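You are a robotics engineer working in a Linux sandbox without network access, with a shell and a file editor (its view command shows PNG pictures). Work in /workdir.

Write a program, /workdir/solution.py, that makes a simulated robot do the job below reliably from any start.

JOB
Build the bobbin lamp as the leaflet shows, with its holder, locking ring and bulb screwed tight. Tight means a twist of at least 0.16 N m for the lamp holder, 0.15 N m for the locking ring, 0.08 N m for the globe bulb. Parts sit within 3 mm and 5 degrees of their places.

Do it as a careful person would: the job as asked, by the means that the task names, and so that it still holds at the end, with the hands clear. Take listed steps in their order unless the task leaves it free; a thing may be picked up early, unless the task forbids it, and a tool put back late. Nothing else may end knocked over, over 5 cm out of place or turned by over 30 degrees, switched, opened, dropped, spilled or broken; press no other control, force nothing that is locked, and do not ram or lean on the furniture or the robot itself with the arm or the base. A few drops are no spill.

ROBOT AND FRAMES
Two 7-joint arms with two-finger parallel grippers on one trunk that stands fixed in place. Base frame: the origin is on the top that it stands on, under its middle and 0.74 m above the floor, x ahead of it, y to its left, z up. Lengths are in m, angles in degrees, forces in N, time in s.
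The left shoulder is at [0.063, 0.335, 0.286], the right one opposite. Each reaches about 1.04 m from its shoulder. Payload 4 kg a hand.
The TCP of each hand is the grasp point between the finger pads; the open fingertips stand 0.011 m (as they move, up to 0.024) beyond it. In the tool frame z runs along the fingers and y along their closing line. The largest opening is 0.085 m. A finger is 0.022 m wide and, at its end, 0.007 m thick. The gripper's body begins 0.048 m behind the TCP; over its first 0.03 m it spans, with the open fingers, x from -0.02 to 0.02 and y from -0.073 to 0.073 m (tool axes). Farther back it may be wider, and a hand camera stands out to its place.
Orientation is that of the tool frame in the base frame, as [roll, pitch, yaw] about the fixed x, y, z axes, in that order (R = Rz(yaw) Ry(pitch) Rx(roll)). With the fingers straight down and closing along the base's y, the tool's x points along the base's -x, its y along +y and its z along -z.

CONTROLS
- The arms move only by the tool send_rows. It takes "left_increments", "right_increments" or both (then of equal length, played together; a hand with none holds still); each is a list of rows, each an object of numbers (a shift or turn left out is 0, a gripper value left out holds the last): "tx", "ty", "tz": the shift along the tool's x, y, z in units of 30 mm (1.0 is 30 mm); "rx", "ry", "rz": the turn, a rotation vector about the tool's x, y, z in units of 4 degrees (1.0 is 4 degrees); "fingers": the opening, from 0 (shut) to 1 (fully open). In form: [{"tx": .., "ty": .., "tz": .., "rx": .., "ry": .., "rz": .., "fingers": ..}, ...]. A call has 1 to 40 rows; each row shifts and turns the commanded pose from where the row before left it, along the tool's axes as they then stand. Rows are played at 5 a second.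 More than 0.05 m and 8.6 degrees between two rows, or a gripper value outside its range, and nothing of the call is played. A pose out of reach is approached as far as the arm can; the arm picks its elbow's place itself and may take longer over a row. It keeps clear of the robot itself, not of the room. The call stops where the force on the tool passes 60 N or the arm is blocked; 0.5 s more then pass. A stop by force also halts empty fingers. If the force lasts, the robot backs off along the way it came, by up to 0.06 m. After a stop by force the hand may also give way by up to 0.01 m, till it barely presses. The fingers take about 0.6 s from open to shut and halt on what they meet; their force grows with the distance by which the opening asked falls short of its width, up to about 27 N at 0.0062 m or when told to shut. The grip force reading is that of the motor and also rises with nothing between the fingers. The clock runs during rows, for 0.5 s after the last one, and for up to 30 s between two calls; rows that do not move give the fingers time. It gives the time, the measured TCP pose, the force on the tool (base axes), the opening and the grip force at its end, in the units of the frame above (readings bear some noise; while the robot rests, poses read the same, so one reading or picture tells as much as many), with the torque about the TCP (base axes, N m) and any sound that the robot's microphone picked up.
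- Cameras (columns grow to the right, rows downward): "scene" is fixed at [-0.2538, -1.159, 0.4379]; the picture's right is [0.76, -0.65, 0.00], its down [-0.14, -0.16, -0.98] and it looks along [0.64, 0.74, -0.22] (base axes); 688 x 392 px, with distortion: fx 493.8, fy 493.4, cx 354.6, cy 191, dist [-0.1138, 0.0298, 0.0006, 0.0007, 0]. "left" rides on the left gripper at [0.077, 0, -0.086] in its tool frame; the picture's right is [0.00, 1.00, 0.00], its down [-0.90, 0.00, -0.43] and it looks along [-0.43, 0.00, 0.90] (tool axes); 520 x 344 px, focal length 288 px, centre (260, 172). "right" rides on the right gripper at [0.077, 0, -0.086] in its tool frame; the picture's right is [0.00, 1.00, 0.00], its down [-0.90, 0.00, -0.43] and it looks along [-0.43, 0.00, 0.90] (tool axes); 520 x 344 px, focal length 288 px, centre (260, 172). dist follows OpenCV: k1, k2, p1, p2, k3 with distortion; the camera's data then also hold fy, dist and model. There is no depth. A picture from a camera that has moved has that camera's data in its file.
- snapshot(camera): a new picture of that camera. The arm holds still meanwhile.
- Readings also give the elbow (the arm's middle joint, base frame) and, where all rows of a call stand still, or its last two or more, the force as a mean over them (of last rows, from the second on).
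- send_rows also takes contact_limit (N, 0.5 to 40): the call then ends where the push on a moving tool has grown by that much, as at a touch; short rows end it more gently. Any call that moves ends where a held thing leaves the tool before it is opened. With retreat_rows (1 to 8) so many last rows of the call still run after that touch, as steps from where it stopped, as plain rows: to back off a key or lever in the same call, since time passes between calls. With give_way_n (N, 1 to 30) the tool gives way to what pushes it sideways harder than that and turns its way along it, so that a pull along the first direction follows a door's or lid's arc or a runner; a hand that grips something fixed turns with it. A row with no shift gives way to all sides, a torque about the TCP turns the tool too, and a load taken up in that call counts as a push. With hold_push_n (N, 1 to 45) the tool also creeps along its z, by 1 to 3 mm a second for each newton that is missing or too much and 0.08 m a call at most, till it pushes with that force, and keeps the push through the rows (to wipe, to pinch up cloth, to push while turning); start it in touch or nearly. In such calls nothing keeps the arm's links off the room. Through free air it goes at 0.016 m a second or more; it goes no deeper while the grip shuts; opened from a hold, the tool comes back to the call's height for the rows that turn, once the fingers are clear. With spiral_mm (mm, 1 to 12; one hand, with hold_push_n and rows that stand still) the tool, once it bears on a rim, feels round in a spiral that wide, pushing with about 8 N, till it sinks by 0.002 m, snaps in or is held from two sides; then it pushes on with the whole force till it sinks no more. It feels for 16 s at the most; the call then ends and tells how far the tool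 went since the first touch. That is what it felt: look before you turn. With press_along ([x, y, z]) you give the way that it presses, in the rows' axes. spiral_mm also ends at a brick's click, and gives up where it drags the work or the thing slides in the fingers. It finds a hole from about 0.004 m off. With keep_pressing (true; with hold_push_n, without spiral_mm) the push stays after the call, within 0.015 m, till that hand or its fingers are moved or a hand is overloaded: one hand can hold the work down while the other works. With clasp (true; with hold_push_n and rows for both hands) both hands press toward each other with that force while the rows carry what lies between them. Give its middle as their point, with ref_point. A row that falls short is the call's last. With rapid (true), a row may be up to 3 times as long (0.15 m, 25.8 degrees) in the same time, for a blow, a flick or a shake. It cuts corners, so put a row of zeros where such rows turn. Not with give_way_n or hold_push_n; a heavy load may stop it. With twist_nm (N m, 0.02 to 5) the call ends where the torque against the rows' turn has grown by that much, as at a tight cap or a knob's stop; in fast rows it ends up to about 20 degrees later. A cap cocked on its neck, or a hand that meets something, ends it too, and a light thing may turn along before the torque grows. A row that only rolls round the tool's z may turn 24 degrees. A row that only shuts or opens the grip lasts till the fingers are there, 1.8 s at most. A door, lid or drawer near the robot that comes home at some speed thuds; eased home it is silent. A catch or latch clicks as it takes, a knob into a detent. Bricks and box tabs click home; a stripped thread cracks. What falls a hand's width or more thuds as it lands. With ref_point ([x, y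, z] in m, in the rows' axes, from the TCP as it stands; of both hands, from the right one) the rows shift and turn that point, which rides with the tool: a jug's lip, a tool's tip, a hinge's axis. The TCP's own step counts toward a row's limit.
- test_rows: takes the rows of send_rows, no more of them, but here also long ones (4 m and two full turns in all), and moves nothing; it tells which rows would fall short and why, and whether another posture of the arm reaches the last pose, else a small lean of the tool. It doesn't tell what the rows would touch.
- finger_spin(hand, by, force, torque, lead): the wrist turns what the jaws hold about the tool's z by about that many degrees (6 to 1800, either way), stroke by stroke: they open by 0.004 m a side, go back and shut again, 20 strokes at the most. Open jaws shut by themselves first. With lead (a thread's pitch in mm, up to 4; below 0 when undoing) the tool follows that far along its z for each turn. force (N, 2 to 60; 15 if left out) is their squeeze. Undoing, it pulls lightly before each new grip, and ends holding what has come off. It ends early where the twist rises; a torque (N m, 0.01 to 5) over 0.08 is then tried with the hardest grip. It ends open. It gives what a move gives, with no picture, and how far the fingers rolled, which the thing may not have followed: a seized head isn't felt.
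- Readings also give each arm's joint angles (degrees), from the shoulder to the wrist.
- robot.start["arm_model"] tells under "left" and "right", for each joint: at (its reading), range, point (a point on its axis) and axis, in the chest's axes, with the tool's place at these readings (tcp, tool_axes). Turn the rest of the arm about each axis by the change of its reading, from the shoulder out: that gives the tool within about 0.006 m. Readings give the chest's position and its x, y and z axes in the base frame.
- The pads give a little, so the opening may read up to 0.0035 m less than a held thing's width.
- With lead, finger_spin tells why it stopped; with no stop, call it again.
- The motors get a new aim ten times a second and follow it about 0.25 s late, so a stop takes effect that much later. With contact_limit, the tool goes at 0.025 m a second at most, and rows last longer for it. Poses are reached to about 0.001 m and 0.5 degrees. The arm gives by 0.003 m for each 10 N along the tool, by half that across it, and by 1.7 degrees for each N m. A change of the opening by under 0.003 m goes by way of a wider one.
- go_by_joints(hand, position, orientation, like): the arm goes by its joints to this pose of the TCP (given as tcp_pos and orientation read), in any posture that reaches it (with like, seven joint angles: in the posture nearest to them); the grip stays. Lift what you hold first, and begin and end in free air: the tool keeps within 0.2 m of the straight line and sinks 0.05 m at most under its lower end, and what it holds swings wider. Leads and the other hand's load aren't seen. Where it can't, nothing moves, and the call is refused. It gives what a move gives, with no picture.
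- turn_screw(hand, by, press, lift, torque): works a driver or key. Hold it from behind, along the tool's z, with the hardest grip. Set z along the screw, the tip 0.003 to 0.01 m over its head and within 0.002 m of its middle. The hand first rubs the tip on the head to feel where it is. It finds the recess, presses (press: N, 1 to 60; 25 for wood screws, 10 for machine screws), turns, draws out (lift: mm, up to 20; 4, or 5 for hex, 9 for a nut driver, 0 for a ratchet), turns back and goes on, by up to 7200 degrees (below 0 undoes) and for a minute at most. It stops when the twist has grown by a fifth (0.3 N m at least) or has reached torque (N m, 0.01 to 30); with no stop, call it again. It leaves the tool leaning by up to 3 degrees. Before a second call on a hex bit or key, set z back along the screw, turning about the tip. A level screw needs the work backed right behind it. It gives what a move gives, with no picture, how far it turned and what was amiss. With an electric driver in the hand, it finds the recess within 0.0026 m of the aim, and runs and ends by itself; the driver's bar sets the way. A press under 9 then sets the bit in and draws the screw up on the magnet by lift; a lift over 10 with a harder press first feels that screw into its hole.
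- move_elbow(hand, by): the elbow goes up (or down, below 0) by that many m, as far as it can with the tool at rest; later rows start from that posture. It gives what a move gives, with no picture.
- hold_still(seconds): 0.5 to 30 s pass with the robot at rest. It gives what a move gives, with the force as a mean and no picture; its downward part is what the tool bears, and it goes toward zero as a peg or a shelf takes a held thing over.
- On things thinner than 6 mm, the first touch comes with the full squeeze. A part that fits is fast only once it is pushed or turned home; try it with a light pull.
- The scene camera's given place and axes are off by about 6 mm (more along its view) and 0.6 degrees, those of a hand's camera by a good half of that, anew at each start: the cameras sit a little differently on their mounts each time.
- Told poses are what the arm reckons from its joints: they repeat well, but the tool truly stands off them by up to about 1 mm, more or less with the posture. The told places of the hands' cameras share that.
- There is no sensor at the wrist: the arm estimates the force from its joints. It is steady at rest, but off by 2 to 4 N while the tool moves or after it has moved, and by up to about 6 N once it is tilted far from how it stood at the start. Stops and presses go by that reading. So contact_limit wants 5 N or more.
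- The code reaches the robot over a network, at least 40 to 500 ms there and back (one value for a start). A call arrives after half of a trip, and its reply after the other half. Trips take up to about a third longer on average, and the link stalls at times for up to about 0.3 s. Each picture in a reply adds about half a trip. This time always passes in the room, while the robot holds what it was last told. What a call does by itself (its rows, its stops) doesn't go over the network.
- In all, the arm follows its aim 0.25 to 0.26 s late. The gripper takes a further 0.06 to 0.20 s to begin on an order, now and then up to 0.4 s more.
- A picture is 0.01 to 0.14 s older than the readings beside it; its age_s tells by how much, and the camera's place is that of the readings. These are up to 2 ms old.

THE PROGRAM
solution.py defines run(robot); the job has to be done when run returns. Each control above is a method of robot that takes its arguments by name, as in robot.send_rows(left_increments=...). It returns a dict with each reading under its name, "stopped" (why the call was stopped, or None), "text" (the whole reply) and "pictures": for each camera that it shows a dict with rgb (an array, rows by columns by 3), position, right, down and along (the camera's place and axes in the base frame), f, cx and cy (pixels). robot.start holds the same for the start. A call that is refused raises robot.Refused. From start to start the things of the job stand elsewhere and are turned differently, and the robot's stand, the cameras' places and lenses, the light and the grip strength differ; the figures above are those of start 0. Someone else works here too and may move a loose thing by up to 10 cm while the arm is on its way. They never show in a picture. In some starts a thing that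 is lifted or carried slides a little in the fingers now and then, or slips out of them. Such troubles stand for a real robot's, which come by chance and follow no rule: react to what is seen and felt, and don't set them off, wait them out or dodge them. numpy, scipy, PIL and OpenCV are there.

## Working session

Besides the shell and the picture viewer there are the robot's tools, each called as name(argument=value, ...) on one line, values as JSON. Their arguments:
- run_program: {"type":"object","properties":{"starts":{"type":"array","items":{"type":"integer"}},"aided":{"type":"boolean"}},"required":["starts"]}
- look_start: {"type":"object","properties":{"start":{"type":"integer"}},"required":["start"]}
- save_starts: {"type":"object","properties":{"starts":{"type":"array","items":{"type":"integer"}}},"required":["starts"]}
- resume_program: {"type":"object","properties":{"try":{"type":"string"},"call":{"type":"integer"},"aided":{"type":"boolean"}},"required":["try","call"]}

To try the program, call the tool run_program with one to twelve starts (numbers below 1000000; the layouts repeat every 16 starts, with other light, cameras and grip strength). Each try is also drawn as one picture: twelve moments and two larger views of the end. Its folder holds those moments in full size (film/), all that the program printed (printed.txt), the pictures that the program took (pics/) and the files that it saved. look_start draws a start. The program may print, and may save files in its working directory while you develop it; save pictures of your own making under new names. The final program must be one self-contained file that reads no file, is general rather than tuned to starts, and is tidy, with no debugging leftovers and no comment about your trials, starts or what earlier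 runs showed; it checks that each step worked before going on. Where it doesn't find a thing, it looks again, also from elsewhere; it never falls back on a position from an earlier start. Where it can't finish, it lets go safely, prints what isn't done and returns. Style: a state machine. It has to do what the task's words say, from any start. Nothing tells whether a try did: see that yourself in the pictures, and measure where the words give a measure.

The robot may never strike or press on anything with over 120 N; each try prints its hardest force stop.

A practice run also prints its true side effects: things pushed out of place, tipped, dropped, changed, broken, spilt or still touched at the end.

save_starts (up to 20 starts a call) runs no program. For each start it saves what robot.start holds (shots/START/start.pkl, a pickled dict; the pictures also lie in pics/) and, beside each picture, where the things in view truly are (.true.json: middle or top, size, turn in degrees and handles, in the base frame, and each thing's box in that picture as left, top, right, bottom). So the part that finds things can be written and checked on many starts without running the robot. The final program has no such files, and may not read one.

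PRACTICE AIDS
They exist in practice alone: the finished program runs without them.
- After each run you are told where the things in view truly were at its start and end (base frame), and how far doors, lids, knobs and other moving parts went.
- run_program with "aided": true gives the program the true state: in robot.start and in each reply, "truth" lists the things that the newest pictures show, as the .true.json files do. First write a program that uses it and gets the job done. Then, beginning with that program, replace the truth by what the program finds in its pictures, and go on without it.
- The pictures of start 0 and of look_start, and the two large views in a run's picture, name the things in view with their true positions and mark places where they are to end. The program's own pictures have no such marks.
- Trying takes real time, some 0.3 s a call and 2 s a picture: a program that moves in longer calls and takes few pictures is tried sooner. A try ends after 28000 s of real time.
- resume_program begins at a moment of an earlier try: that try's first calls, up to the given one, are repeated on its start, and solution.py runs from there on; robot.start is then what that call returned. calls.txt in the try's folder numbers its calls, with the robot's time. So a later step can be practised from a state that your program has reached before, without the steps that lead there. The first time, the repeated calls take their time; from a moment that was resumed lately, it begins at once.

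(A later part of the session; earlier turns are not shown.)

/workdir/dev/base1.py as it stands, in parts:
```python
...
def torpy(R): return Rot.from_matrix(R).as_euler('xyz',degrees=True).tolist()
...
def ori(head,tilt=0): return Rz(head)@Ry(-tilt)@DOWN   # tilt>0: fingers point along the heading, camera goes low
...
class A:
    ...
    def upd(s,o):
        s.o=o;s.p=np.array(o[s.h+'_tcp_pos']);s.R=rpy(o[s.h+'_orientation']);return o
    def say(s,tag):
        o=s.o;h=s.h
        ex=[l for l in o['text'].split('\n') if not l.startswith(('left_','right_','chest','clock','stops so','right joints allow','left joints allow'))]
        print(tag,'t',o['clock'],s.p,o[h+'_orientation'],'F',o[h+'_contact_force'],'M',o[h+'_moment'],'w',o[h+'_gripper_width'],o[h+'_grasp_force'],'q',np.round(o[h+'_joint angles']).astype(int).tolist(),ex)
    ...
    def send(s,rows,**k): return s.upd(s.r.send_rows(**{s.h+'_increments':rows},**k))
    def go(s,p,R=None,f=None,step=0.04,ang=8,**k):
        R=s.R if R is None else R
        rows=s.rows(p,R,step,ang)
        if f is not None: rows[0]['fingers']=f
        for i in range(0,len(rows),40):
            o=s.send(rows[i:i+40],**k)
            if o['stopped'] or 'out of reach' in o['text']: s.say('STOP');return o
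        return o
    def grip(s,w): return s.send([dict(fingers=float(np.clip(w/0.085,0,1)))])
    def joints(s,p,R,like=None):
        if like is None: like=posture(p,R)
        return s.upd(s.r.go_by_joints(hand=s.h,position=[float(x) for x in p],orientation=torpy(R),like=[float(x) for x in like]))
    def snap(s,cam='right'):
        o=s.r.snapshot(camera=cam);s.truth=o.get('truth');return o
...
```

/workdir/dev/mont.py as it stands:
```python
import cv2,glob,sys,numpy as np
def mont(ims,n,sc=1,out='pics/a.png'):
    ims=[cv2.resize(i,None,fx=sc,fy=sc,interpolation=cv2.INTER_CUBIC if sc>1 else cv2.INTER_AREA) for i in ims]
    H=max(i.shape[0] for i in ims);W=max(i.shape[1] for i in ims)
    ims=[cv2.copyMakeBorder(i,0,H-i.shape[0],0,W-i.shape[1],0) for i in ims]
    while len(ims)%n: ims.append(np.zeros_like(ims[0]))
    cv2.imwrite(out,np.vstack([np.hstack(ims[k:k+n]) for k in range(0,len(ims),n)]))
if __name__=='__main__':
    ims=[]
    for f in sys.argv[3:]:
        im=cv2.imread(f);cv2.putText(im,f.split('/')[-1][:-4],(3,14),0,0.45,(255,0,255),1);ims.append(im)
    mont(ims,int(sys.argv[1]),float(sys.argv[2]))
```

```bash
cd /workdir; cat $(ls -d runs/* | tail -1)/printed.txt | cut -c1-330 | head -32
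```

```text
park t 2.0 [0.3598 0.1501 0.4694] [-179.8, 0.0, -180.0] F [-0.8, 0.3, 0.4] M [0.03, -0.26, 0.05] w 0.0852 0.0 q [37, 6, 7, 70, -1, 104, 150] []
above t 14.2 [ 0.3566 -0.0432  0.2599] [-180.0, 0.2, 120.0] F [1.7, -2.3, -0.9] M [0.32, 0.27, -0.05] w 0.0852 0.1 q [44, 17, 0, 95, 0, 68, 76] []
pre t 15.8 [ 0.3569 -0.0425  0.0856] [-179.8, -0.3, 120.0] F [1.4, -2.0, 0.5] M [0.18, 0.27, 0.14] w 0.072 0.2 q [44, 32, 0, 110, 0, 38, 77] []
at t 17.0 [ 0.3565 -0.0431  0.0363] [-179.9, 0.1, 120.0] F [0.0, -2.7, -0.5] M [0.31, 0.14, 0.11] w 0.072 0.1 q [45, 38, 1, 113, -1, 30, 77] []
grip t 18.7 [ 0.357  -0.043   0.0365] [179.7, -0.1, 120.0] F [0.3, -2.5, 1.0] M [0.17, 0.2, 0.04] w 0.0537 22.0 q [44, 38, 1, 113, -1, 29, 77] []
lift t 20.6 [ 0.357  -0.0417  0.2597] [180.0, 0.1, 120.0] F [1.0, -1.8, -1.9] M [0.11, 0.22, 0.04] w 0.0537 21.2 q [45, 17, 1, 95, 0, 68, 76] []
over t 22.8 [ 0.58   -0.1507  0.2539] [179.9, 0.1, 70.0] F [0.9, -2.0, -0.2] M [0.24, 0.25, -0.02] w 0.0537 22.0 q [19, 35, -1, 67, 0, 78, 51] []
near t 23.8 [ 0.5797 -0.1513  0.2225] [-180.0, 0.1, 70.1] F [0.2, -0.7, 0.8] M [0.03, 0.09, 0.08] w 0.0537 22.1 q [18, 36, -1, 71, 1, 73, 51] []
near t 24.6 [ 0.5805 -0.1504  0.224 ] [179.9, 0.0, 70.0] F [0.3, -0.6, 0.4] M [-0.04, 0.09, -0.01] w 0.0537 21.6 q [18, 36, -1, 70, 1, 73, 51] []
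down t 28.4 [ 0.58   -0.1507  0.1512] [-180.0, 0.1, 70.0] F [1.2, -1.4, 0.8] M [0.03, 0.21, 0.14] w 0.0537 22.0 q [18, 40, -1, 77, 1, 62, 50] []
open t 29.4 [ 0.5801 -0.1507  0.1514] [-179.5, 0.0, 70.0] F [0.6, -0.8, 1.1] M [-0.02, 0.13, 0.04] w 0.0669 0.0 q [18, 40, -1, 77, 1, 63, 51] []
  TRUTH [([0.58, -0.151, 0.103], 0, 0.0)]
above t 33.1 [ 0.4501 -0.2757  0.2596] [179.8, -0.1, 89.8] F [1.0, -1.2, -0.6] M [0.2, 0.3, 0.03] w 0.0669 0.0 q [6, 14, -2, 99, 0, 66, 82] []
pre t 34.7 [ 0.449  -0.2771  0.0923] [-179.9, 0.0, 90.3] F [1.1, -1.3, 0.7] M [0.09, 0.29, 0.11] w 0.0477 0.0 q [6, 29, -2, 114, 2, 37, 81] []
at t 35.9 [ 0.4502 -0.2758  0.042 ] [-179.8, 0.0, 89.9] F [0.6, -1.6, 1.3] M [0.07, 0.19, 0.04] w 0.0477 0.1 q [7, 36, -1, 116, 1, 29, 81] []
grip t 37.4 [ 0.4501 -0.2759  0.0422] [-179.9, 0.0, 89.8] F [0.7, -1.0, 0.9] M [-0.02, 0.15, 0.01] w 0.0267 21.2 q [7, 36, -1, 116, 1, 29, 81] []
lift t 39.2 [ 0.45   -0.2753  0.2601] [-179.8, 0.0, 89.8] F [1.2, -1.0, -0.5] M [0.07, 0.22, 0.11] w 0.0267 22.0 q [6, 15, -3, 98, 1, 67, 81] []
over t 41.6 [ 0.5803 -0.1507  0.2538] [179.9, 0.0, 70.1] F [2.0, -1.5, 1.3] M [0.07, 0.21, 0.12] w 0.0267 21.5 q [19, 35, 0, 67, 0, 78, 51] []
near t 42.6 [ 0.5795 -0.1518  0.2207] [-180.0, 0.1, 70.1] F [1.4, -2.3, -0.8] M [0.1, 0.41, 0.07] w 0.0267 21.8 q [19, 36, 0, 71, 0, 72, 51] []
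near t 43.4 [ 0.5806 -0.1503  0.2215] [179.9, 0.0, 70.1] F [1.2, -2.4, 0.3] M [0.12, 0.31, -0.02] w 0.0267 21.8 q [19, 36, 0, 71, 0, 73, 51] []
down t 47.0 [ 0.5796 -0.1517  0.1517] [179.9, 0.1, 69.6] F [1.4, -2.2, 0.9] M [0.01, 0.27, 0.07] w 0.0267 21.6 q [18, 40, -1, 78, 0, 62, 50] []
open t 48.0 [ 0.5797 -0.1516  0.1517] [-179.6, 0.0, 69.6] F [1.6, -1.9, 0.5] M [0.1, 0.29, -0.01] w 0.0393 0.0 q [18, 40, -1, 77, 0, 63, 51] []
  TRUTH [([0.58, -0.151, 0.103], 0, 0.0)]
above t 52.9 [ 0.5705 -0.3046  0.2599] [179.9, 0.1, 0.0] F [1.0, -0.6, -1.1] M [0.05, 0.27, 0.07] w 0.0393 0.0 q [3, 30, 1, 76, 0, 75, -2] []
pre t 54.5 [ 0.5698 -0.3049  0.0869] [179.9, 0.1, 0.0] F [0.1, -1.8, 0.7] M [0.14, 0.03, 0.02] w 0.0612 0.0 q [3, 41, 1, 91, 0, 49, -2] []
at t 55.7 [ 0.5698 -0.305   0.0365] [-179.7, -0.1, 0.0] F [1.5, -2.2, 0.2] M [0.25, 0.25, 0.18] w 0.0612 0.1 q [3, 46, 0, 93, -1, 42, -2] []
grip t 57.4 [ 0.5697 -0.305   0.0366] [-179.7, -0.1, 0.0] F [1.5, -2.4, 0.1] M [0.28, 0.24, 0.14] w 0.042 21.7 q [3, 46, 0, 93, -1, 42, -2] []
lift t 59.2 [ 0.5703 -0.3046  0.261 ] [179.9, -0.1, 0.0] F [1.2, -1.7, -0.4] M [0.13, 0.35, -0.01] w 0.042 21.7 q [3, 29, 1, 76, 0, 75, -2] []
over t 62.6 [ 0.5796 -0.1506  0.2535] [179.8, 0.1, 69.7] F [0.9, -1.4, -0.8] M [0.0, 0.19, 0.11] w 0.0408 19.6 q [18, 35, -1, 67, 1, 78, 50] []
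near t 63.6 [ 0.5805 -0.1511  0.2246] [-179.8, -0.1, 70.1] F [1.4, -1.7, 0.2] M [0.17, 0.35, 0.1] w 0.0408 19.6 q [18, 36, -2, 70, 1, 73, 51] []
near t 64.4 [ 0.5803 -0.1513  0.2235] [-179.8, -0.1, 70.1] F [1.8, -0.9, 0.3] M [0.12, 0.44, 0.12] w 0.0408 20.1 q [18, 36, -2, 70, 1, 73, 51] []
down t 68.2 [ 0.5798 -0.1514  0.1522] [179.8, 0.1, 70.1] F [1.8, -1.5, 0.7] M [0.02, 0.31, 0.04] w 0.0408 19.7 q [18, 40, -2, 78, 2, 62, 50] []
```

```bash
cd /workdir; ls runs/006_start5/pics/*_right.png; python3 dev/mont.py 2 1.2 $(ls runs/006_start5/pics/*_right.png | sed -n '2p;4p;6p;9p')
```

```text
runs/006_start5/pics/000_right.png
runs/006_start5/pics/012_right.png
runs/006_start5/pics/017_right.png
runs/006_start5/pics/028_right.png
runs/006_start5/pics/033_right.png
runs/006_start5/pics/045_right.png
runs/006_start5/pics/050_right.png
runs/006_start5/pics/061_right.png
runs/006_start5/pics/066_right.png
```

View /workdir/pics/a.png

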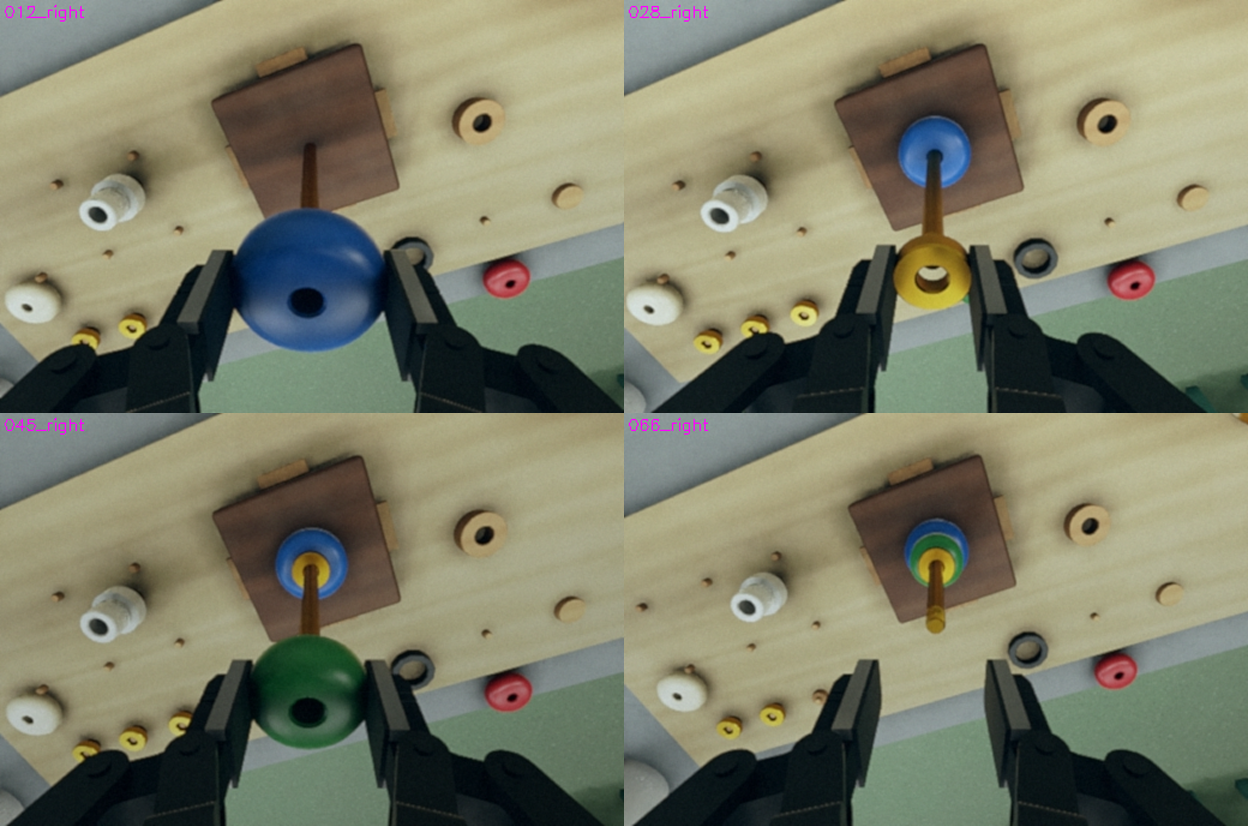

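```bash
cd /workdir; cat dev/base1.py - > solution.py <<'E'
ROD=np.array([0.58,-0.151,0.194])
def run(robot):
    L=A(robot,'left');R=A(robot,'right')
    L.go([0.36,0.15,0.47])
    H=-110
    def pick(c,w,zf,tilt=0,head=None,reach=0.014):
        if head is None: head=np.degrees(np.arctan2(c[1]+0.33,c[0]-0.06))+180
        Q=ori(head,tilt);p=np.array([c[0],c[1],zf])-reach*Q[:,2]
        R.joints([p[0],p[1],0.26],Q)
        R.go(p+[0,0,0.04],Q,f=min(1,(w+0.02)/0.085))
        R.snap()
        R.go(p,Q,step=0.02);R.say('at')
        R.grip(0);R.say('grip')
        R.go([p[0],p[1],0.26],Q)
        return tilt,reach
    def thread(g,half,zend):
        Q=ori(H,g[0]);off=-g[1]*Q[:,2]
        R.joints(ROD+off+[0,0,0.06],Q);R.snap()
        R.go(ROD+off+[0,0,half+0.005],Q,step=0.02);R.say('near')
        z=max(ROD[2]-0.043,zend+0.002+off[2])
        R.go([R.p[0],R.p[1],z],Q,step=0.005,contact_limit=6);R.say('down')
        if R.p[2]>z+0.004:
            R.send([{}]*3,hold_push_n=8,spiral_mm=4,press_along=[float(x) for x in Q.T@-UP]);R.say('spiral')
            R.go([R.p[0],R.p[1],z],Q,step=0.005,contact_limit=6);R.say('down')
        R.grip(R.o['right_gripper_width']+0.012);R.say('open')
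        R.go([R.p[0],R.p[1],0.26],Q);R.say('up')
    thread(pick([0.357,-0.043],0.052,0.022),0.01,0.05)
    thread(pick([0.45,-0.276],0.027,0.024,0,-90,0.018),0.004,0.064)
    thread(pick([0.249,-0.212],0.048,0.022,10,None,0.015),0.01,0.078)
    thread(pick([0.39,-0.276],0.027,0.024,0,-90,0.018),0.004,0.092)
    thread(pick([0.723,-0.362],0.044,0.01,0,90,0.015),0.01,0.106)
    thread(pick([0.33,-0.276],0.027,0.024,0,180,0.018),0.004,0.12)
    thread(pick([0.57,-0.305],0.041,0.022,0,180,0.015),0.01,0.134)
    thread(pick([0.27,-0.276],0.027,0.024,12,None,0.018),0.004,0.148)
    thread(pick([0.228,-0.032],0.037,0.022,0,None,0.015),0.01,0.162)
    thread(pick([0.275,-0.37],0.021,0.006,10,None,0.0215),0.006,0.178)
    R.snap()
    for t in R.truth: print(t['name'],t['centre'],t['tilt'])
E
```

```text
(no output)
```

run_program(starts=[5], aided=true)

```text
start 5: the program ran to its end; ended at 234 s after 124 calls; force stops 0; side effects: none; picture: runs/007_start5/film.png
truly, at the start (base frame, m): wooden bobbin middle [0.357, -0.043, 0.022], turned 69.0 degrees; brass spacer middle [0.45, -0.276, 0.024], turned 0.0 degrees; wooden bobbin middle [0.249, -0.212, 0.022], turned -43.0 degrees; brass spacer middle [0.39, -0.276, 0.024], turned 0.0 degrees; wooden bobbin middle [0.723, -0.362, 0.01], turned 97.0 degrees; brass spacer middle [0.33, -0.276, 0.024], turned 0.0 degrees; wooden bobbin middle [0.57, -0.305, 0.022], turned -101.0 degrees; brass spacer middle [0.27, -0.276, 0.024], turned 0.0 degrees; wooden bobbin middle [0.228, -0.032, 0.022], turned 162.0 degrees; neck collar middle [0.275, -0.37, 0.006], turned 11.0 degrees; leaf shade middle [0.911, -0.081, 0.061], turned -14.0 degrees; lamp holder middle [0.411, -0.137, 0.041], turned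 5.0 degrees; locking ring middle [0.634, -0.295, 0.018], turned 25.0 degrees; globe bulb middle [0.739, -0.045, 0.05], turned -71.0 degrees; lamp plinth middle [0.58, -0.151, 0.103], turned 0.0 degrees; lamp board middle [0.58, -0.181, 0.015], turned 0.0 degrees
truly, at the end (base frame, m): wooden bobbin middle [0.3, -0.082, 0.022], turned 69.0 degrees; brass spacer middle [0.58, -0.151, 0.044], turned -20.0 degrees; wooden bobbin middle [0.58, -0.151, 0.058], turned -5.0 degrees; brass spacer middle [0.579, -0.151, 0.072], turned -13.0 degrees; wooden bobbin middle [0.581, -0.151, 0.086], turned -117.0 degrees; brass spacer middle [0.581, -0.152, 0.1], turned 71.0 degrees; wooden bobbin middle [0.58, -0.151, 0.113], turned -30.0 degrees; brass spacer middle [0.58, -0.151, 0.127], turned 53.0 degrees; wooden bobbin middle [0.58, -0.151, 0.141], turned 164.0 degrees; neck collar middle [0.58, -0.151, 0.157], turned 97.0 degrees; leaf shade middle [0.911, -0.081, 0.061], turned -14.0 degrees; lamp holder middle [0.411, -0.137, 0.041], turned 5.0 degrees; locking ring middle [0.634, -0.295, 0.018], turned 25.0 degrees; globe bulb middle [0.739, -0.045, 0.05], turned -71.0 degrees; lamp plinth middle [0.58, -0.151, 0.103], turned 0.0 degrees; lamp board middle [0.58, -0.181, 0.015], turned 0.0 degrees
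0, 78, 43] []
up t 196.4 [ 0.5816 -0.1485  0.26  ] [180.0, 11.8, 70.1] F [1.4, -2.4, -1.2] M [0.15, 0.32, 0.03] w 0.0399 0.1 q [23, 42, -2, 54, 10, 92, 45] []
at t 202.3 [ 0.2278 -0.0309  0.0379] [179.8, -0.1, 60.6] F [0.2, -1.7, 0.8] M [0.11, 0.01, 0.1] w 0.0573 0.1 q [60, 33, -1, 126, 2, 21, -2] []
grip t 204.0 [ 0.2278 -0.031   0.038 ] [179.8, -0.1, 60.6] F [0.7, -1.4, 1.0] M [0.06, 0.1, 0.06] w 0.0381 22.1 q [60, 33, -1, 126, 2, 21, -2] []
near t 210.6 [ 0.5799 -0.1501  0.2247] [-179.6, 0.0, 70.3] F [0.7, -0.6, 0.0] M [-0.01, 0.21, 0.12] w 0.0381 21.4 q [19, 37, 0, 70, 0, 74, 52] []
down t 213.2 [ 0.5798 -0.1504  0.1782] [180.0, -0.1, 69.9] F [1.7, -2.5, -0.7] M [0.2, 0.23, 0.13] w 0.0381 21.4 q [19, 39, 0, 75, 0, 66, 51] []
open t 214.2 [ 0.5798 -0.1504  0.178 ] [180.0, -0.1, 69.9] F [1.6, -2.3, -0.8] M [0.24, 0.26, 0.12] w 0.0495 0.1 q [19, 39, 0, 75, 0, 66, 51] []
up t 215.4 [ 0.5791 -0.15    0.2606] [180.0, -0.2, 69.9] F [-0.2, -1.3, -2.3] M [0.19, 0.06, 0.04] w 0.0495 0.1 q [18, 35, -1, 66, 0, 79, 51] []
at t 221.7 [ 0.2785 -0.3711  0.0275] [179.9, 10.1, -10.5] F [-0.3, -1.5, -0.7] M [0.09, 0.1, 0.03] w 0.0408 0.1 q [-10, 32, 0, 138, 0, 20, 1] []
grip t 222.8 [ 0.2788 -0.3711  0.0276] [179.8, 9.7, -10.6] F [1.1, -1.9, -0.3] M [0.12, 0.29, 0.03] w 0.0216 21.4 q [-10, 32, 1, 138, 0, 19, 0] []
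near t 229.8 [ 0.581  -0.1478  0.2272] [179.9, 10.0, 69.8] F [1.9, -2.5, 1.3] M [0.26, 0.42, 0.02] w 0.0216 21.6 q [22, 42, -2, 61, 8, 84, 45] []
down t 231.6 [ 0.5815 -0.1477  0.1998] [-179.7, 10.0, 70.3] F [1.3, -0.8, -2.1] M [-0.11, 0.28, 0.12] w 0.0216 22.3 q [22, 43, -2, 63, 8, 81, 45] []
open t 232.6 [ 0.5814 -0.1477  0.1999] [-179.7, 10.0, 70.3] F [0.5, -1.8, -1.3] M [0.11, 0.13, 0.09] w 0.0339 0.1 q [22, 43, -2, 63, 8, 81, 45] []
up t 233.6 [ 0.5807 -0.1478  0.2611] [-179.9, 10.0, 69.9] F [1.8, -2.8, -0.5] M [0.21, 0.38, -0.06] w 0.0339 0.0 q [22, 41, -2, 56, 8, 90, 46] []
wooden bobbin [0.3, -0.082, 0.022] 0
brass spacer [0.58, -0.151, 0.044] 0
wooden bobbin [0.58, -0.151, 0.058] 0
brass spacer [0.579, -0.151, 0.072] 0
wooden bobbin [0.581, -0.151, 0.086] 0
brass spacer [0.581, -0.152, 0.1] 0
wooden bobbin [0.58, -0.151, 0.113] 0
brass spacer [0.58, -0.151, 0.127] 0
wooden bobbin [0.58, -0.151, 0.141] 0
neck collar [0.58, -0.151, 0.157] 0
leaf shade [0.911, -0.081, 0.061] 0
lamp holder [0.411, -0.137, 0.041] 0
locking ring [0.634, -0.295, 0.018] 0
globe bulb [0.739, -0.045, 0.05] 0
lamp plinth [0.58, -0.151, 0.103] 0
lamp board [0.58, -0.181, 0.015] 0
```

```bash
cd /workdir; D=$(ls -d runs/* | tail -1); grep -v '\[\]$' $D/printed.txt | cut -c1-330; grep -E '^(near|down)' $D/printed.txt | cut -c1-110; tail -2 $D/calls.txt
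```

```text
STOP t 23.0 [ 0.5798 -0.1504  0.2178] [179.8, 0.2, 69.9] F [0.0, -1.3, 1.1] M [0.14, 0.17, 0.06] w 0.0 15.5 q [19, 36, 0, 71, 0, 72, 51] ["stopped in row 4 (right hand): the force on the tool changed by as much as was asked; the commanded pose now lies on the row's line, as far along as the tool got"]
down t 23.0 [ 0.5798 -0.1504  0.2178] [179.8, 0.2, 69.9] F [0.0, -1.3, 1.1] M [0.14, 0.17, 0.06] w 0.0 15.5 q [19, 36, 0, 71, 0, 72, 51] ["stopped in row 4 (right hand): the force on the tool changed by as much as was asked; the commanded pose now lies on the row's line, as far along as the tool got"]
spiral t 40.2 [ 0.5809 -0.1502  0.2178] [179.6, -0.3, 70.1] F [-1.4, 1.7, 9.7] M [0.0, 0.21, 0.04] w 0.0 15.6 q [19, 36, 0, 72, 0, 71, 51] ['the right tool went since the first touch: [0.0012, 0.0003, 0.0]']
STOP t 41.3 [ 0.5806 -0.1513  0.2178] [179.7, 0.0, 70.0] F [1.0, -0.4, 2.8] M [-0.09, 0.3, 0.09] w 0.0 15.6 q [19, 36, 0, 71, 0, 72, 51] ["stopped in row 3 (right hand): the force on the tool changed by as much as was asked; the commanded pose now lies on the row's line, as far along as the tool got"]
down t 41.3 [ 0.5806 -0.1513  0.2178] [179.7, 0.0, 70.0] F [1.0, -0.4, 2.8] M [-0.09, 0.3, 0.09] w 0.0 15.6 q [19, 36, 0, 71, 0, 72, 51] ["stopped in row 3 (right hand): the force on the tool changed by as much as was asked; the commanded pose now lies on the row's line, as far along as the tool got"]
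open t 60.4 [ 0.5802 -0.1509  0.1511] [-179.8, -0.3, 69.8] F [1.0, -1.3, -0.2] M [0.04, 0.23, 0.02] w 0.0384 0.0 q [18, 40, -1, 77, 0, 62, 51] ['heard: thud']
wooden bobbin [0.3, -0.082, 0.022] 0
brass spacer [0.58, -0.151, 0.044] 0
wooden bobbin [0.58, -0.151, 0.058] 0
brass spacer [0.579, -0.151, 0.072] 0
wooden bobbin [0.581, -0.151, 0.086] 0
brass spacer [0.581, -0.152, 0.1] 0
wooden bobbin [0.58, -0.151, 0.113] 0
brass spacer [0.58, -0.151, 0.127] 0
wooden bobbin [0.58, -0.151, 0.141] 0
neck collar [0.58, -0.151, 0.157] 0
leaf shade [0.911, -0.081, 0.061] 0
lamp holder [0.411, -0.137, 0.041] 0
locking ring [0.634, -0.295, 0.018] 0
globe bulb [0.739, -0.045, 0.05] 0
lamp plinth [0.58, -0.151, 0.103] 0
lamp board [0.58, -0.181, 0.015] 0
near t 21.7 [ 0.5797 -0.1513  0.2229] [179.8, 0.2, 69.9] F [0.0, -0.2, -0.7] M [-0.05, 0.1, 0.16] w 0.0 16.0 q
down t 23.0 [ 0.5798 -0.1504  0.2178] [179.8, 0.2, 69.9] F [0.0, -1.3, 1.1] M [0.14, 0.17, 0.06] w 0.0 15.5 q 
down t 41.3 [ 0.5806 -0.1513  0.2178] [179.7, 0.0, 70.0] F [1.0, -0.4, 2.8] M [-0.09, 0.3, 0.09] w 0.0 15.6 q 
near t 56.0 [ 0.5802 -0.1511  0.2209] [179.7, -0.2, 69.8] F [1.8, -1.2, 0.0] M [0.14, 0.3, 0.02] w 0.0267 22.1
down t 59.4 [ 0.5801 -0.151   0.1506] [-179.8, -0.2, 69.8] F [1.2, -1.7, -0.6] M [0.06, 0.27, 0.01] w 0.0267 2
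near t 76.2 [ 0.5805 -0.1476  0.2235] [180.0, 10.0, 70.3] F [1.4, -1.9, -0.2] M [0.19, 0.32, -0.01] w 0.0501 2
down t 79.8 [ 0.5809 -0.149   0.1505] [180.0, 10.0, 69.8] F [0.5, -2.4, 0.5] M [0.19, 0.25, 0.03] w 0.0501 22.
near t 94.9 [ 0.5798 -0.1514  0.2211] [179.8, 0.1, 69.9] F [0.2, -1.4, 0.0] M [0.14, 0.13, 0.06] w 0.0267 21.3
down t 98.5 [ 0.5798 -0.1515  0.1511] [179.9, 0.1, 70.3] F [0.4, -1.3, -0.9] M [0.1, 0.12, -0.06] w 0.0267 22.
near t 127.3 [ 0.5797 -0.1509  0.2253] [179.9, 0.0, 70.0] F [0.8, -0.9, 0.2] M [0.05, 0.31, 0.12] w 0.0456 22.
down t 131.1 [ 0.5798 -0.1508  0.1499] [-179.7, -0.1, 70.0] F [1.6, -1.2, -0.1] M [0.08, 0.38, -0.13] w 0.0456
near t 150.2 [ 0.5795 -0.1514  0.2209] [179.9, 0.1, 70.0] F [2.1, -2.0, -0.4] M [0.2, 0.4, 0.13] w 0.0273 21.8
down t 153.7 [ 0.5797 -0.1514  0.1505] [-179.6, 0.0, 70.0] F [1.6, -1.2, -0.6] M [0.05, 0.37, 0.1] w 0.0273 21
near t 170.6 [ 0.5801 -0.1512  0.2238] [180.0, 0.0, 70.2] F [1.5, -2.0, -0.1] M [0.11, 0.29, 0.14] w 0.0417 22
down t 174.2 [ 0.5799 -0.151   0.1508] [180.0, 0.1, 70.2] F [1.0, -2.5, -0.6] M [0.29, 0.22, 0.06] w 0.0417 21
near t 191.0 [ 0.5817 -0.1485  0.2213] [-179.9, 11.9, 70.0] F [-0.1, -2.8, -0.2] M [0.2, 0.14, -0.06] w 0.0279
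down t 193.8 [ 0.5813 -0.1484  0.167 ] [179.7, 12.1, 70.0] F [1.5, -1.1, -1.5] M [-0.07, 0.46, -0.01] w 0.0279
near t 210.6 [ 0.5799 -0.1501  0.2247] [-179.6, 0.0, 70.3] F [0.7, -0.6, 0.0] M [-0.01, 0.21, 0.12] w 0.0381 2
down t 213.2 [ 0.5798 -0.1504  0.1782] [180.0, -0.1, 69.9] F [1.7, -2.5, -0.7] M [0.2, 0.23, 0.13] w 0.0381 21
near t 229.8 [ 0.581  -0.1478  0.2272] [179.9, 10.0, 69.8] F [1.9, -2.5, 1.3] M [0.26, 0.42, 0.02] w 0.0216 21
down t 231.6 [ 0.5815 -0.1477  0.1998] [-179.7, 10.0, 70.3] F [1.3, -0.8, -2.1] M [-0.11, 0.28, 0.12] w 0.0216
123 233.6 s send_rows
124 233.7 s snapshot
```

```bash
cd /workdir; cat > dev/proto.py <<'E'
ROD=np.array([0.58,-0.151,0.194]);H=-110
def where(R,name,w,c):
    ts=[t for t in R.truth if name in t['name'] and abs(t['size'][0]-w)<0.0015]
    return np.array(min(ts,key=lambda t:np.linalg.norm(np.array(t['centre'][:2])-c[:2]))['centre'])
def pick(R,name,c,w,dz=0,tilt=0,head=None,reach=0.014,gw=None,top=0.26):
    c=np.array(c,float)
    if head is None: head=np.degrees(np.arctan2(c[1]+0.33,c[0]-0.06))+180
    Q=ori(head,tilt)
    for k in range(3):
        R.joints([c[0],c[1],0.22]-reach*Q[:,2],Q);R.snap()
        n=where(R,name,w,c);ok=np.linalg.norm(n[:2]-c[:2])<0.01;c=n
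        if ok:break
    p=c+[0,0,dz]-reach*Q[:,2]
    R.go(p+[0,0,0.05],Q,f=min(1,((gw or w)+0.02)/0.085))
    R.snap()
    R.go(p,Q,step=0.02)
    R.grip(0);R.say('grip')
    R.go([p[0],p[1],top],Q)
    return tilt,reach
def thread(R,g,half,zend,low=-0.043):
    Q=ori(H,g[0]);off=-g[1]*Q[:,2]
    R.joints(ROD+off+[0,0,0.06],Q);R.snap()
    R.go(ROD+off+[0,0,half+0.005],Q,step=0.02)
    z=max(ROD[2]+low,zend+0.002+off[2])
    R.go([R.p[0],R.p[1],z],Q,step=0.005,contact_limit=6);R.say('down')
    R.grip(R.o['right_gripper_width']+0.012);R.say('open')
    R.go([R.p[0],R.p[1],0.26],Q);R.say('up')
E
cat dev/base1.py dev/proto.py - > solution.py <<'E'
def run(robot):
    L=A(robot,'left');R=A(robot,'right')
    L.go([0.36,0.15,0.47])
    B='bobbin';S='spacer'
    thread(R,pick(R,B,[0.357,-0.043],0.052,0.001,35,-60,0.012),0.01,0.05,-0.15)
    thread(R,pick(R,S,[0.45,-0.276],0.027,0,35,90,0.016),0.004,0.064,-0.15)
    thread(R,pick(R,B,[0.249,-0.212],0.048,0,10,None,0.015),0.01,0.078)
    thread(R,pick(R,S,[0.39,-0.276],0.027,0,0,-90,0.018),0.004,0.092)
    thread(R,pick(R,B,[0.723,-0.362],0.044,0,0,90,0.015),0.01,0.106)
    thread(R,pick(R,S,[0.33,-0.276],0.027,0,0,180,0.018),0.004,0.12)
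    thread(R,pick(R,B,[0.57,-0.305],0.041,0,0,180,0.015),0.01,0.134)
    thread(R,pick(R,S,[0.27,-0.276],0.027,0,12,None,0.018),0.004,0.148)
    thread(R,pick(R,B,[0.228,-0.032],0.037,0,0,None,0.015),0.01,0.162)
    thread(R,pick(R,'collar',[0.275,-0.37],0.021,0,10,None,0.0215),0.006,0.178)
    R.snap()
    for t in R.truth: print(t['name'],t['centre'],t['tilt'])
E
```

```text
(no output)
```

run_program(starts=[5], aided=true)

```text
start 5: the program crashed; ended at 21 s after 8 calls; force stops 0; side effects: none; picture: runs/008_start5/film.png
truly, at the start (base frame, m): wooden bobbin middle [0.357, -0.043, 0.022], turned 69.0 degrees; brass spacer middle [0.45, -0.276, 0.024], turned 0.0 degrees; wooden bobbin middle [0.249, -0.212, 0.022], turned -43.0 degrees; brass spacer middle [0.39, -0.276, 0.024], turned 0.0 degrees; wooden bobbin middle [0.723, -0.362, 0.01], turned 97.0 degrees; brass spacer middle [0.33, -0.276, 0.024], turned 0.0 degrees; wooden bobbin middle [0.57, -0.305, 0.022], turned -101.0 degrees; brass spacer middle [0.27, -0.276, 0.024], turned 0.0 degrees; wooden bobbin middle [0.228, -0.032, 0.022], turned 162.0 degrees; neck collar middle [0.275, -0.37, 0.006], turned 11.0 degrees; leaf shade middle [0.911, -0.081, 0.061], turned -14.0 degrees; lamp holder middle [0.411, -0.137, 0.041], turned 5.0 degrees; locking ring middle [0.634, -0.295, 0.018], turned 25.0 degrees; globe bulb middle [0.739, -0.045, 0.05], turned -71.0 degrees; lamp plinth middle [0.58, -0.151, 0.103], turned 0.0 degrees; lamp board middle [0.58, -0.181, 0.015], turned 0.0 degrees
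truly, at the end (base frame, m): wooden bobbin middle [0.433, -0.078, 0.022], turned 76.0 degrees; brass spacer middle [0.45, -0.276, 0.024], turned 0.0 degrees; wooden bobbin middle [0.249, -0.212, 0.022], turned -43.0 degrees; brass spacer middle [0.39, -0.276, 0.024], turned 0.0 degrees; wooden bobbin middle [0.723, -0.362, 0.01], turned 97.0 degrees; brass spacer middle [0.33, -0.276, 0.024], turned 0.0 degrees; wooden bobbin middle [0.57, -0.305, 0.022], turned -101.0 degrees; brass spacer middle [0.27, -0.276, 0.024], turned 0.0 degrees; wooden bobbin middle [0.228, -0.032, 0.022], turned 162.0 degrees; neck collar middle [0.275, -0.37, 0.006], turned 11.0 degrees; leaf shade middle [0.911, -0.081, 0.061], turned -14.0 degrees; lamp holder middle [0.411, -0.137, 0.041], turned 5.0 degrees; locking ring middle [0.634, -0.295, 0.018], turned 25.0 degrees; globe bulb middle [0.739, -0.045, 0.05], turned -71.0 degrees; lamp plinth middle [0.58, -0.151, 0.103], turned 0.0 degrees; lamp board middle [0.58, -0.181, 0.015], turned 0.0 degrees
grip t 19.5 [ 0.3543 -0.0342  0.0378] [179.8, 34.6, 120.0] F [-1.6, 0.0, 8.9] M [0.24, 0.13, 0.18] w 0.0 12.3 q [65, 50, 0, 97, 33, 59, 31] []
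STOP t 20.5 [ 0.3553 -0.0349  0.0659] [179.5, 34.6, 119.8] F [0.4, 0.4, 2.5] M [0.01, 0.32, -0.11] w 0.0 16.0 q [64, 47, -1, 97, 33, 62, 32] ['stopped in row 3 (right hand): the held thing left the tool; the commanded pose is now the measured one']
Traceback (most recent call last):
  File "solution.py", line 108, in run
    thread(R,pick(R,B,[0.357,-0.043],0.052,0.001,35,-60,0.012),0.01,0.05,-0.15)
    ~~~~~~^^^^^^^^^^^^^^^^^^^^^^^^^^^^^^^^^^^^^^^^^^^^^^^^^^^^^^^^^^^^^^^^^^^^^
  File "solution.py", line 98, in thread
    R.joints(ROD+off+[0,0,0.06],Q);R.snap()
    ~~~~~~~~^^^^^^^^^^^^^^^^^^^^^^
  File "solution.py", line 72, in joints
    return s.upd(s.r.go_by_joints(hand=s.h,position=[float(x) for x in p],orientation=torpy(R),like=[float(x) for x in like]))
                                                                                                                       ^^^^
TypeError: 'NoneType' object is not iterable
```

```bash
cd /workdir; D=$(ls -d runs/* | tail -1); head -12 $D/printed.txt | cut -c1-330; grep heard $D/printed.txt; tail -2 $D/calls.txt
```

```text
grip t 19.5 [ 0.3543 -0.0342  0.0378] [179.8, 34.6, 120.0] F [-1.6, 0.0, 8.9] M [0.24, 0.13, 0.18] w 0.0 12.3 q [65, 50, 0, 97, 33, 59, 31] []
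STOP t 20.5 [ 0.3553 -0.0349  0.0659] [179.5, 34.6, 119.8] F [0.4, 0.4, 2.5] M [0.01, 0.32, -0.11] w 0.0 16.0 q [64, 47, -1, 97, 33, 62, 32] ['stopped in row 3 (right hand): the held thing left the tool; the commanded pose is now the measured one']
Traceback (most recent call last):
  File "solution.py", line 108, in run
    thread(R,pick(R,B,[0.357,-0.043],0.052,0.001,35,-60,0.012),0.01,0.05,-0.15)
    ~~~~~~^^^^^^^^^^^^^^^^^^^^^^^^^^^^^^^^^^^^^^^^^^^^^^^^^^^^^^^^^^^^^^^^^^^^^
  File "solution.py", line 98, in thread
    R.joints(ROD+off+[0,0,0.06],Q);R.snap()
7 19.5 s send_rows
8 20.5 s send_rows
```

```bash
cd /workdir; cat runs/008_start5/calls.txt; python3 dev/mont.py 3 0.8 $(ls runs/008_start5/pics/*_right.png | sed -n '2p;3p') $(ls runs/007_start5/pics/*_right.png | sed -n '2p')
```

```text
1 2.0 s send_rows
2 12.8 s go_by_joints
3 12.9 s snapshot
4 14.5 s send_rows
5 14.6 s snapshot
6 15.9 s send_rows
7 19.5 s send_rows
8 20.5 s send_rows
```

View /workdir/pics/a.png

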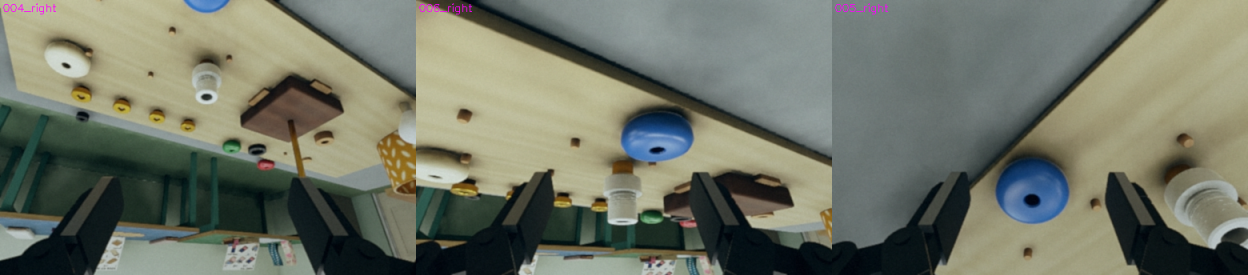

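```bash
cd /workdir; ls runs/008_start5/film runs/007_start5/film; head -12 runs/007_start5/calls.txt; head -3 runs/007_start5/printed.txt | cut -c1-250; python3 - <<'E'
import cv2,glob,sys
sys.path.insert(0,'dev')
from mont import mont
fs=sorted(glob.glob('runs/008_start5/film/*'))
print(cv2.imread(fs[0]).shape)
ims=[cv2.imread(f) for f in fs[4:12]]
h,w=ims[0].shape[:2]
mont([i[int(h*.25):int(h*.7),int(w*.35):int(w*.7)] for i in ims],4,1.4)
E
```

```text
runs/007_start5/film:
00_0s.png
01_17s.png
02_46s.png
03_59s.png
04_80s.png
05_91s.png
06_118s.png
07_132s.png
08_159s.png
09_180s.png
10_213s.png
11_234s.png

runs/008_start5/film:
00_0s.png
01_0s.png
02_13s.png
03_13s.png
04_13s.png
05_13s.png
06_19s.png
07_19s.png
08_19s.png
09_19s.png
10_21s.png
11_21s.png
1 2.1 s send_rows
2 10.5 s go_by_joints
3 12.1 s send_rows
4 12.2 s snapshot
5 13.5 s send_rows
6 14.9 s send_rows
7 16.8 s send_rows
8 20.2 s go_by_joints
9 20.3 s snapshot
10 21.7 s send_rows
11 23.0 s send_rows
12 40.2 s send_rows
at t 13.5 [ 0.3564 -0.0429  0.0357] [-180.0, -0.2, 44.4] F [1.5, -1.9, 0.5] M [0.16, 0.35, 0.06] w 0.072 0.0 q [44, 38, 0, 113, 0, 29, 0] []
grip t 14.9 [ 0.3565 -0.0432  0.0361] [-180.0, -0.2, 44.4] F [1.1, -2.7, 0.0] M [0.36, 0.23, 0.0] w 0.0 15.8 q [44, 38, 0, 113, 0, 29, 0] []
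near t 21.7 [ 0.5797 -0.1513  0.2229] [179.8, 0.2, 69.9] F [0.0, -0.2, -0.7] M [-0.05, 0.1, 0.16] w 0.0 16.0 q [19, 36, 0, 71, 0, 73, 51] []
(400, 640, 3)
```

View /workdir/pics/a.png

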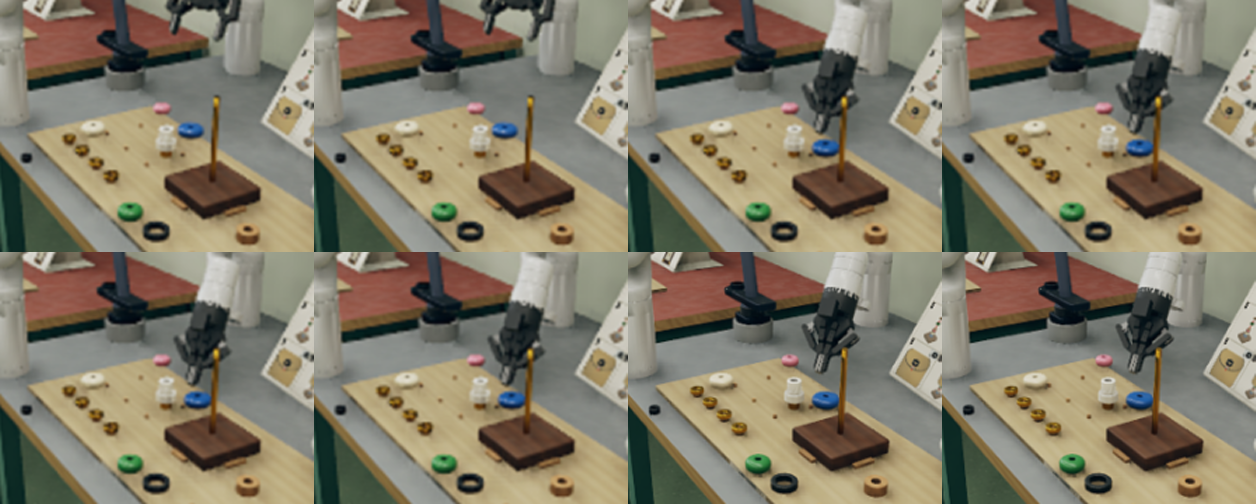

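```bash
cd /workdir; python3 - <<'E'
import json,numpy as np,glob
for f,ps in (('runs/008_start5/pics/004_right.json',[[0.357,-0.043,0.022],[0.433,-0.078,0.022]]),('runs/008_start5/pics/006_right.json',[[0.357,-0.043,0.022],[0.433,-0.078,0.022]]),('runs/007_start5/pics/005_right.json',[[0.357,-0.043,0.022],[0.3,-0.082,0.022]])):
    c=json.load(open(f))
    for p in ps:
        d=np.array(p)-c['position'];print(f,p,260+288*d@c['right']/(d@c['along']),172+288*d@c['down']/(d@c['along']))
E
```

```text
runs/008_start5/pics/004_right.json [0.357, -0.043, 0.022] 259.3210825932864 -20.3347098332963
runs/008_start5/pics/004_right.json [0.433, -0.078, 0.022] 309.4537967449115 55.461777839679726
runs/008_start5/pics/006_right.json [0.357, -0.043, 0.022] 260.1311942385391 136.49758601730926
runs/008_start5/pics/006_right.json [0.433, -0.078, 0.022] 327.75037416750195 193.6549609076444
runs/007_start5/pics/005_right.json [0.357, -0.043, 0.022] 261.4968096460747 187.81369299058244
runs/007_start5/pics/005_right.json [0.3, -0.082, 0.022] 243.95147160456992 278.4199937022838
```

```bash
cd /workdir; python3 - <<'E'
s=open('dev/proto.py').read()
a=s.index("    for k in range(3):");b=s.index("    R.go(p,Q,step=0.02)")
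s=s[:a]+'''    R.joints([c[0],c[1],0.22]-reach*Q[:,2],Q);R.snap();c=where(R,name,w,c)
    for k in range(6):
        p=c+[0,0,dz]-reach*Q[:,2]
        R.go(p+[0,0,0.06],Q,f=min(1,((gw or w)+0.02)/0.085));R.snap()
        n=where(R,name,w,c);ok=np.linalg.norm(n[:2]-c[:2])<0.002;c=n
        if ok:break
        print('moved',c)
'''+s[b:]
s=s.replace("Q=ori(H,g[0]);off","Q=ori(H if g[0]<20 else -55,g[0]);off")
open('dev/proto.py','w').write(s)
s=open('solution.py').read()
open('solution.py','w').write(open('dev/base1.py').read()+open('dev/proto.py').read()+s[s.index('def run(robot)'):].replace("0.001,35,-60,0.012","0.001,35,-30,0.012"))
E
```

```text
(no output)
```

run_program(starts=[5], aided=true)

```text
start 5: the program crashed; ended at 20 s after 9 calls; force stops 0; side effects: bl blue is still touched; picture: runs/009_start5/film.png
truly, at the start (base frame, m): wooden bobbin middle [0.357, -0.043, 0.022], turned 69.0 degrees; brass spacer middle [0.45, -0.276, 0.024], turned 0.0 degrees; wooden bobbin middle [0.249, -0.212, 0.022], turned -43.0 degrees; brass spacer middle [0.39, -0.276, 0.024], turned 0.0 degrees; wooden bobbin middle [0.723, -0.362, 0.01], turned 97.0 degrees; brass spacer middle [0.33, -0.276, 0.024], turned 0.0 degrees; wooden bobbin middle [0.57, -0.305, 0.022], turned -101.0 degrees; brass spacer middle [0.27, -0.276, 0.024], turned 0.0 degrees; wooden bobbin middle [0.228, -0.032, 0.022], turned 162.0 degrees; neck collar middle [0.275, -0.37, 0.006], turned 11.0 degrees; leaf shade middle [0.911, -0.081, 0.061], turned -14.0 degrees; lamp holder middle [0.411, -0.137, 0.041], turned 5.0 degrees; locking ring middle [0.634, -0.295, 0.018], turned 25.0 degrees; globe bulb middle [0.739, -0.045, 0.05], turned -71.0 degrees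; lamp plinth middle [0.58, -0.151, 0.103], turned 0.0 degrees; lamp board middle [0.58, -0.181, 0.015], turned 0.0 degrees
truly, at the end (base frame, m): wooden bobbin middle [0.357, -0.044, 0.247], turned 68.0 degrees; brass spacer middle [0.45, -0.276, 0.024], turned 0.0 degrees; wooden bobbin middle [0.249, -0.212, 0.022], turned -43.0 degrees; brass spacer middle [0.39, -0.276, 0.024], turned 0.0 degrees; wooden bobbin middle [0.723, -0.362, 0.01], turned 97.0 degrees; brass spacer middle [0.33, -0.276, 0.024], turned 0.0 degrees; wooden bobbin middle [0.57, -0.305, 0.022], turned -101.0 degrees; brass spacer middle [0.27, -0.276, 0.024], turned 0.0 degrees; wooden bobbin middle [0.228, -0.032, 0.022], turned 162.0 degrees; neck collar middle [0.275, -0.37, 0.006], turned 11.0 degrees; leaf shade middle [0.911, -0.081, 0.061], turned -14.0 degrees; lamp holder middle [0.411, -0.137, 0.041], turned 5.0 degrees; locking ring middle [0.634, -0.295, 0.018], turned 25.0 degrees; globe bulb middle [0.739, -0.045, 0.05], turned -71.0 degrees; lamp plinth middle [0.58, -0.151, 0.103], turned 0.0 degrees; lamp board middle [0.58, -0.181, 0.015], turned 0.0 degrees
grip t 18.1 [ 0.3505 -0.0392  0.035 ] [179.9, 34.8, 149.8] F [-1.0, -1.5, 5.2] M [0.13, 0.48, -0.08] w 0.0537 21.9 q [74, 45, 6, 116, 52, 39, 33] []
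Traceback (most recent call last):
  File "solution.py", line 108, in run
    thread(R,pick(R,B,[0.357,-0.043],0.052,0.001,35,-30,0.012),0.01,0.05,-0.15)
    ~~~~~~^^^^^^^^^^^^^^^^^^^^^^^^^^^^^^^^^^^^^^^^^^^^^^^^^^^^^^^^^^^^^^^^^^^^^
  File "solution.py", line 98, in thread
    R.joints(ROD+off+[0,0,0.06],Q);R.snap()
    ~~~~~~~~^^^^^^^^^^^^^^^^^^^^^^
  File "solution.py", line 72, in joints
    return s.upd(s.r.go_by_joints(hand=s.h,position=[float(x) for x in p],orientation=torpy(R),like=[float(x) for x in like]))
                 ~~~~~~~~~~~~~~~~^^^^^^^^^^^^^^^^^^^^^^^^^^^^^^^^^^^^^^^^^^^^^^^^^^^^^^^^^^^^^^^^^^^^^^^^^^^^^^^^^^^^^^^^^^^^
Refused: it found no way there; nothing moved
```

```bash
cd /workdir; D=$(ls -d runs/* | tail -1); head -12 $D/printed.txt | cut -c1-330; grep heard $D/printed.txt; tail -2 $D/calls.txt
```

```text
grip t 18.1 [ 0.3505 -0.0392  0.035 ] [179.9, 34.8, 149.8] F [-1.0, -1.5, 5.2] M [0.13, 0.48, -0.08] w 0.0537 21.9 q [74, 45, 6, 116, 52, 39, 33] []
Traceback (most recent call last):
  File "solution.py", line 108, in run
    thread(R,pick(R,B,[0.357,-0.043],0.052,0.001,35,-30,0.012),0.01,0.05,-0.15)
    ~~~~~~^^^^^^^^^^^^^^^^^^^^^^^^^^^^^^^^^^^^^^^^^^^^^^^^^^^^^^^^^^^^^^^^^^^^^
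  File "solution.py", line 98, in thread
    R.joints(ROD+off+[0,0,0.06],Q);R.snap()
    ~~~~~~~~^^^^^^^^^^^^^^^^^^^^^^
7 18.1 s send_rows
8 20.1 s send_rows
```

```bash
cd /workdir; python3 - <<'E'
s=open('dev/base1.py').read()
s=s.replace("""        return s.upd(s.r.go_by_joints(hand=s.h,position=[float(x) for x in p],orientation=torpy(R),like=[float(x) for x in like]))""",
"""        try: return s.upd(s.r.go_by_joints(hand=s.h,position=[float(x) for x in p],orientation=torpy(R),like=[float(x) for x in like]))
        except s.r.Refused as e:
            print('REFUSED',e,p,np.round(like),s.o['right_joint angles']);return s.go(p,R)""")
open('dev/base1.py','w').write(s)
s=open('solution.py').read()
open('solution.py','w').write(open('dev/base1.py').read()+open('dev/proto.py').read()+s[s.index('def run(robot)'):].replace("L.go([0.36,0.15,0.47])","L.go([0.37,0.25,0.45],ori(30));print(L.o['left_elbow'],L.o['left_joint angles'])"))
E
```

```text
(no output)
```

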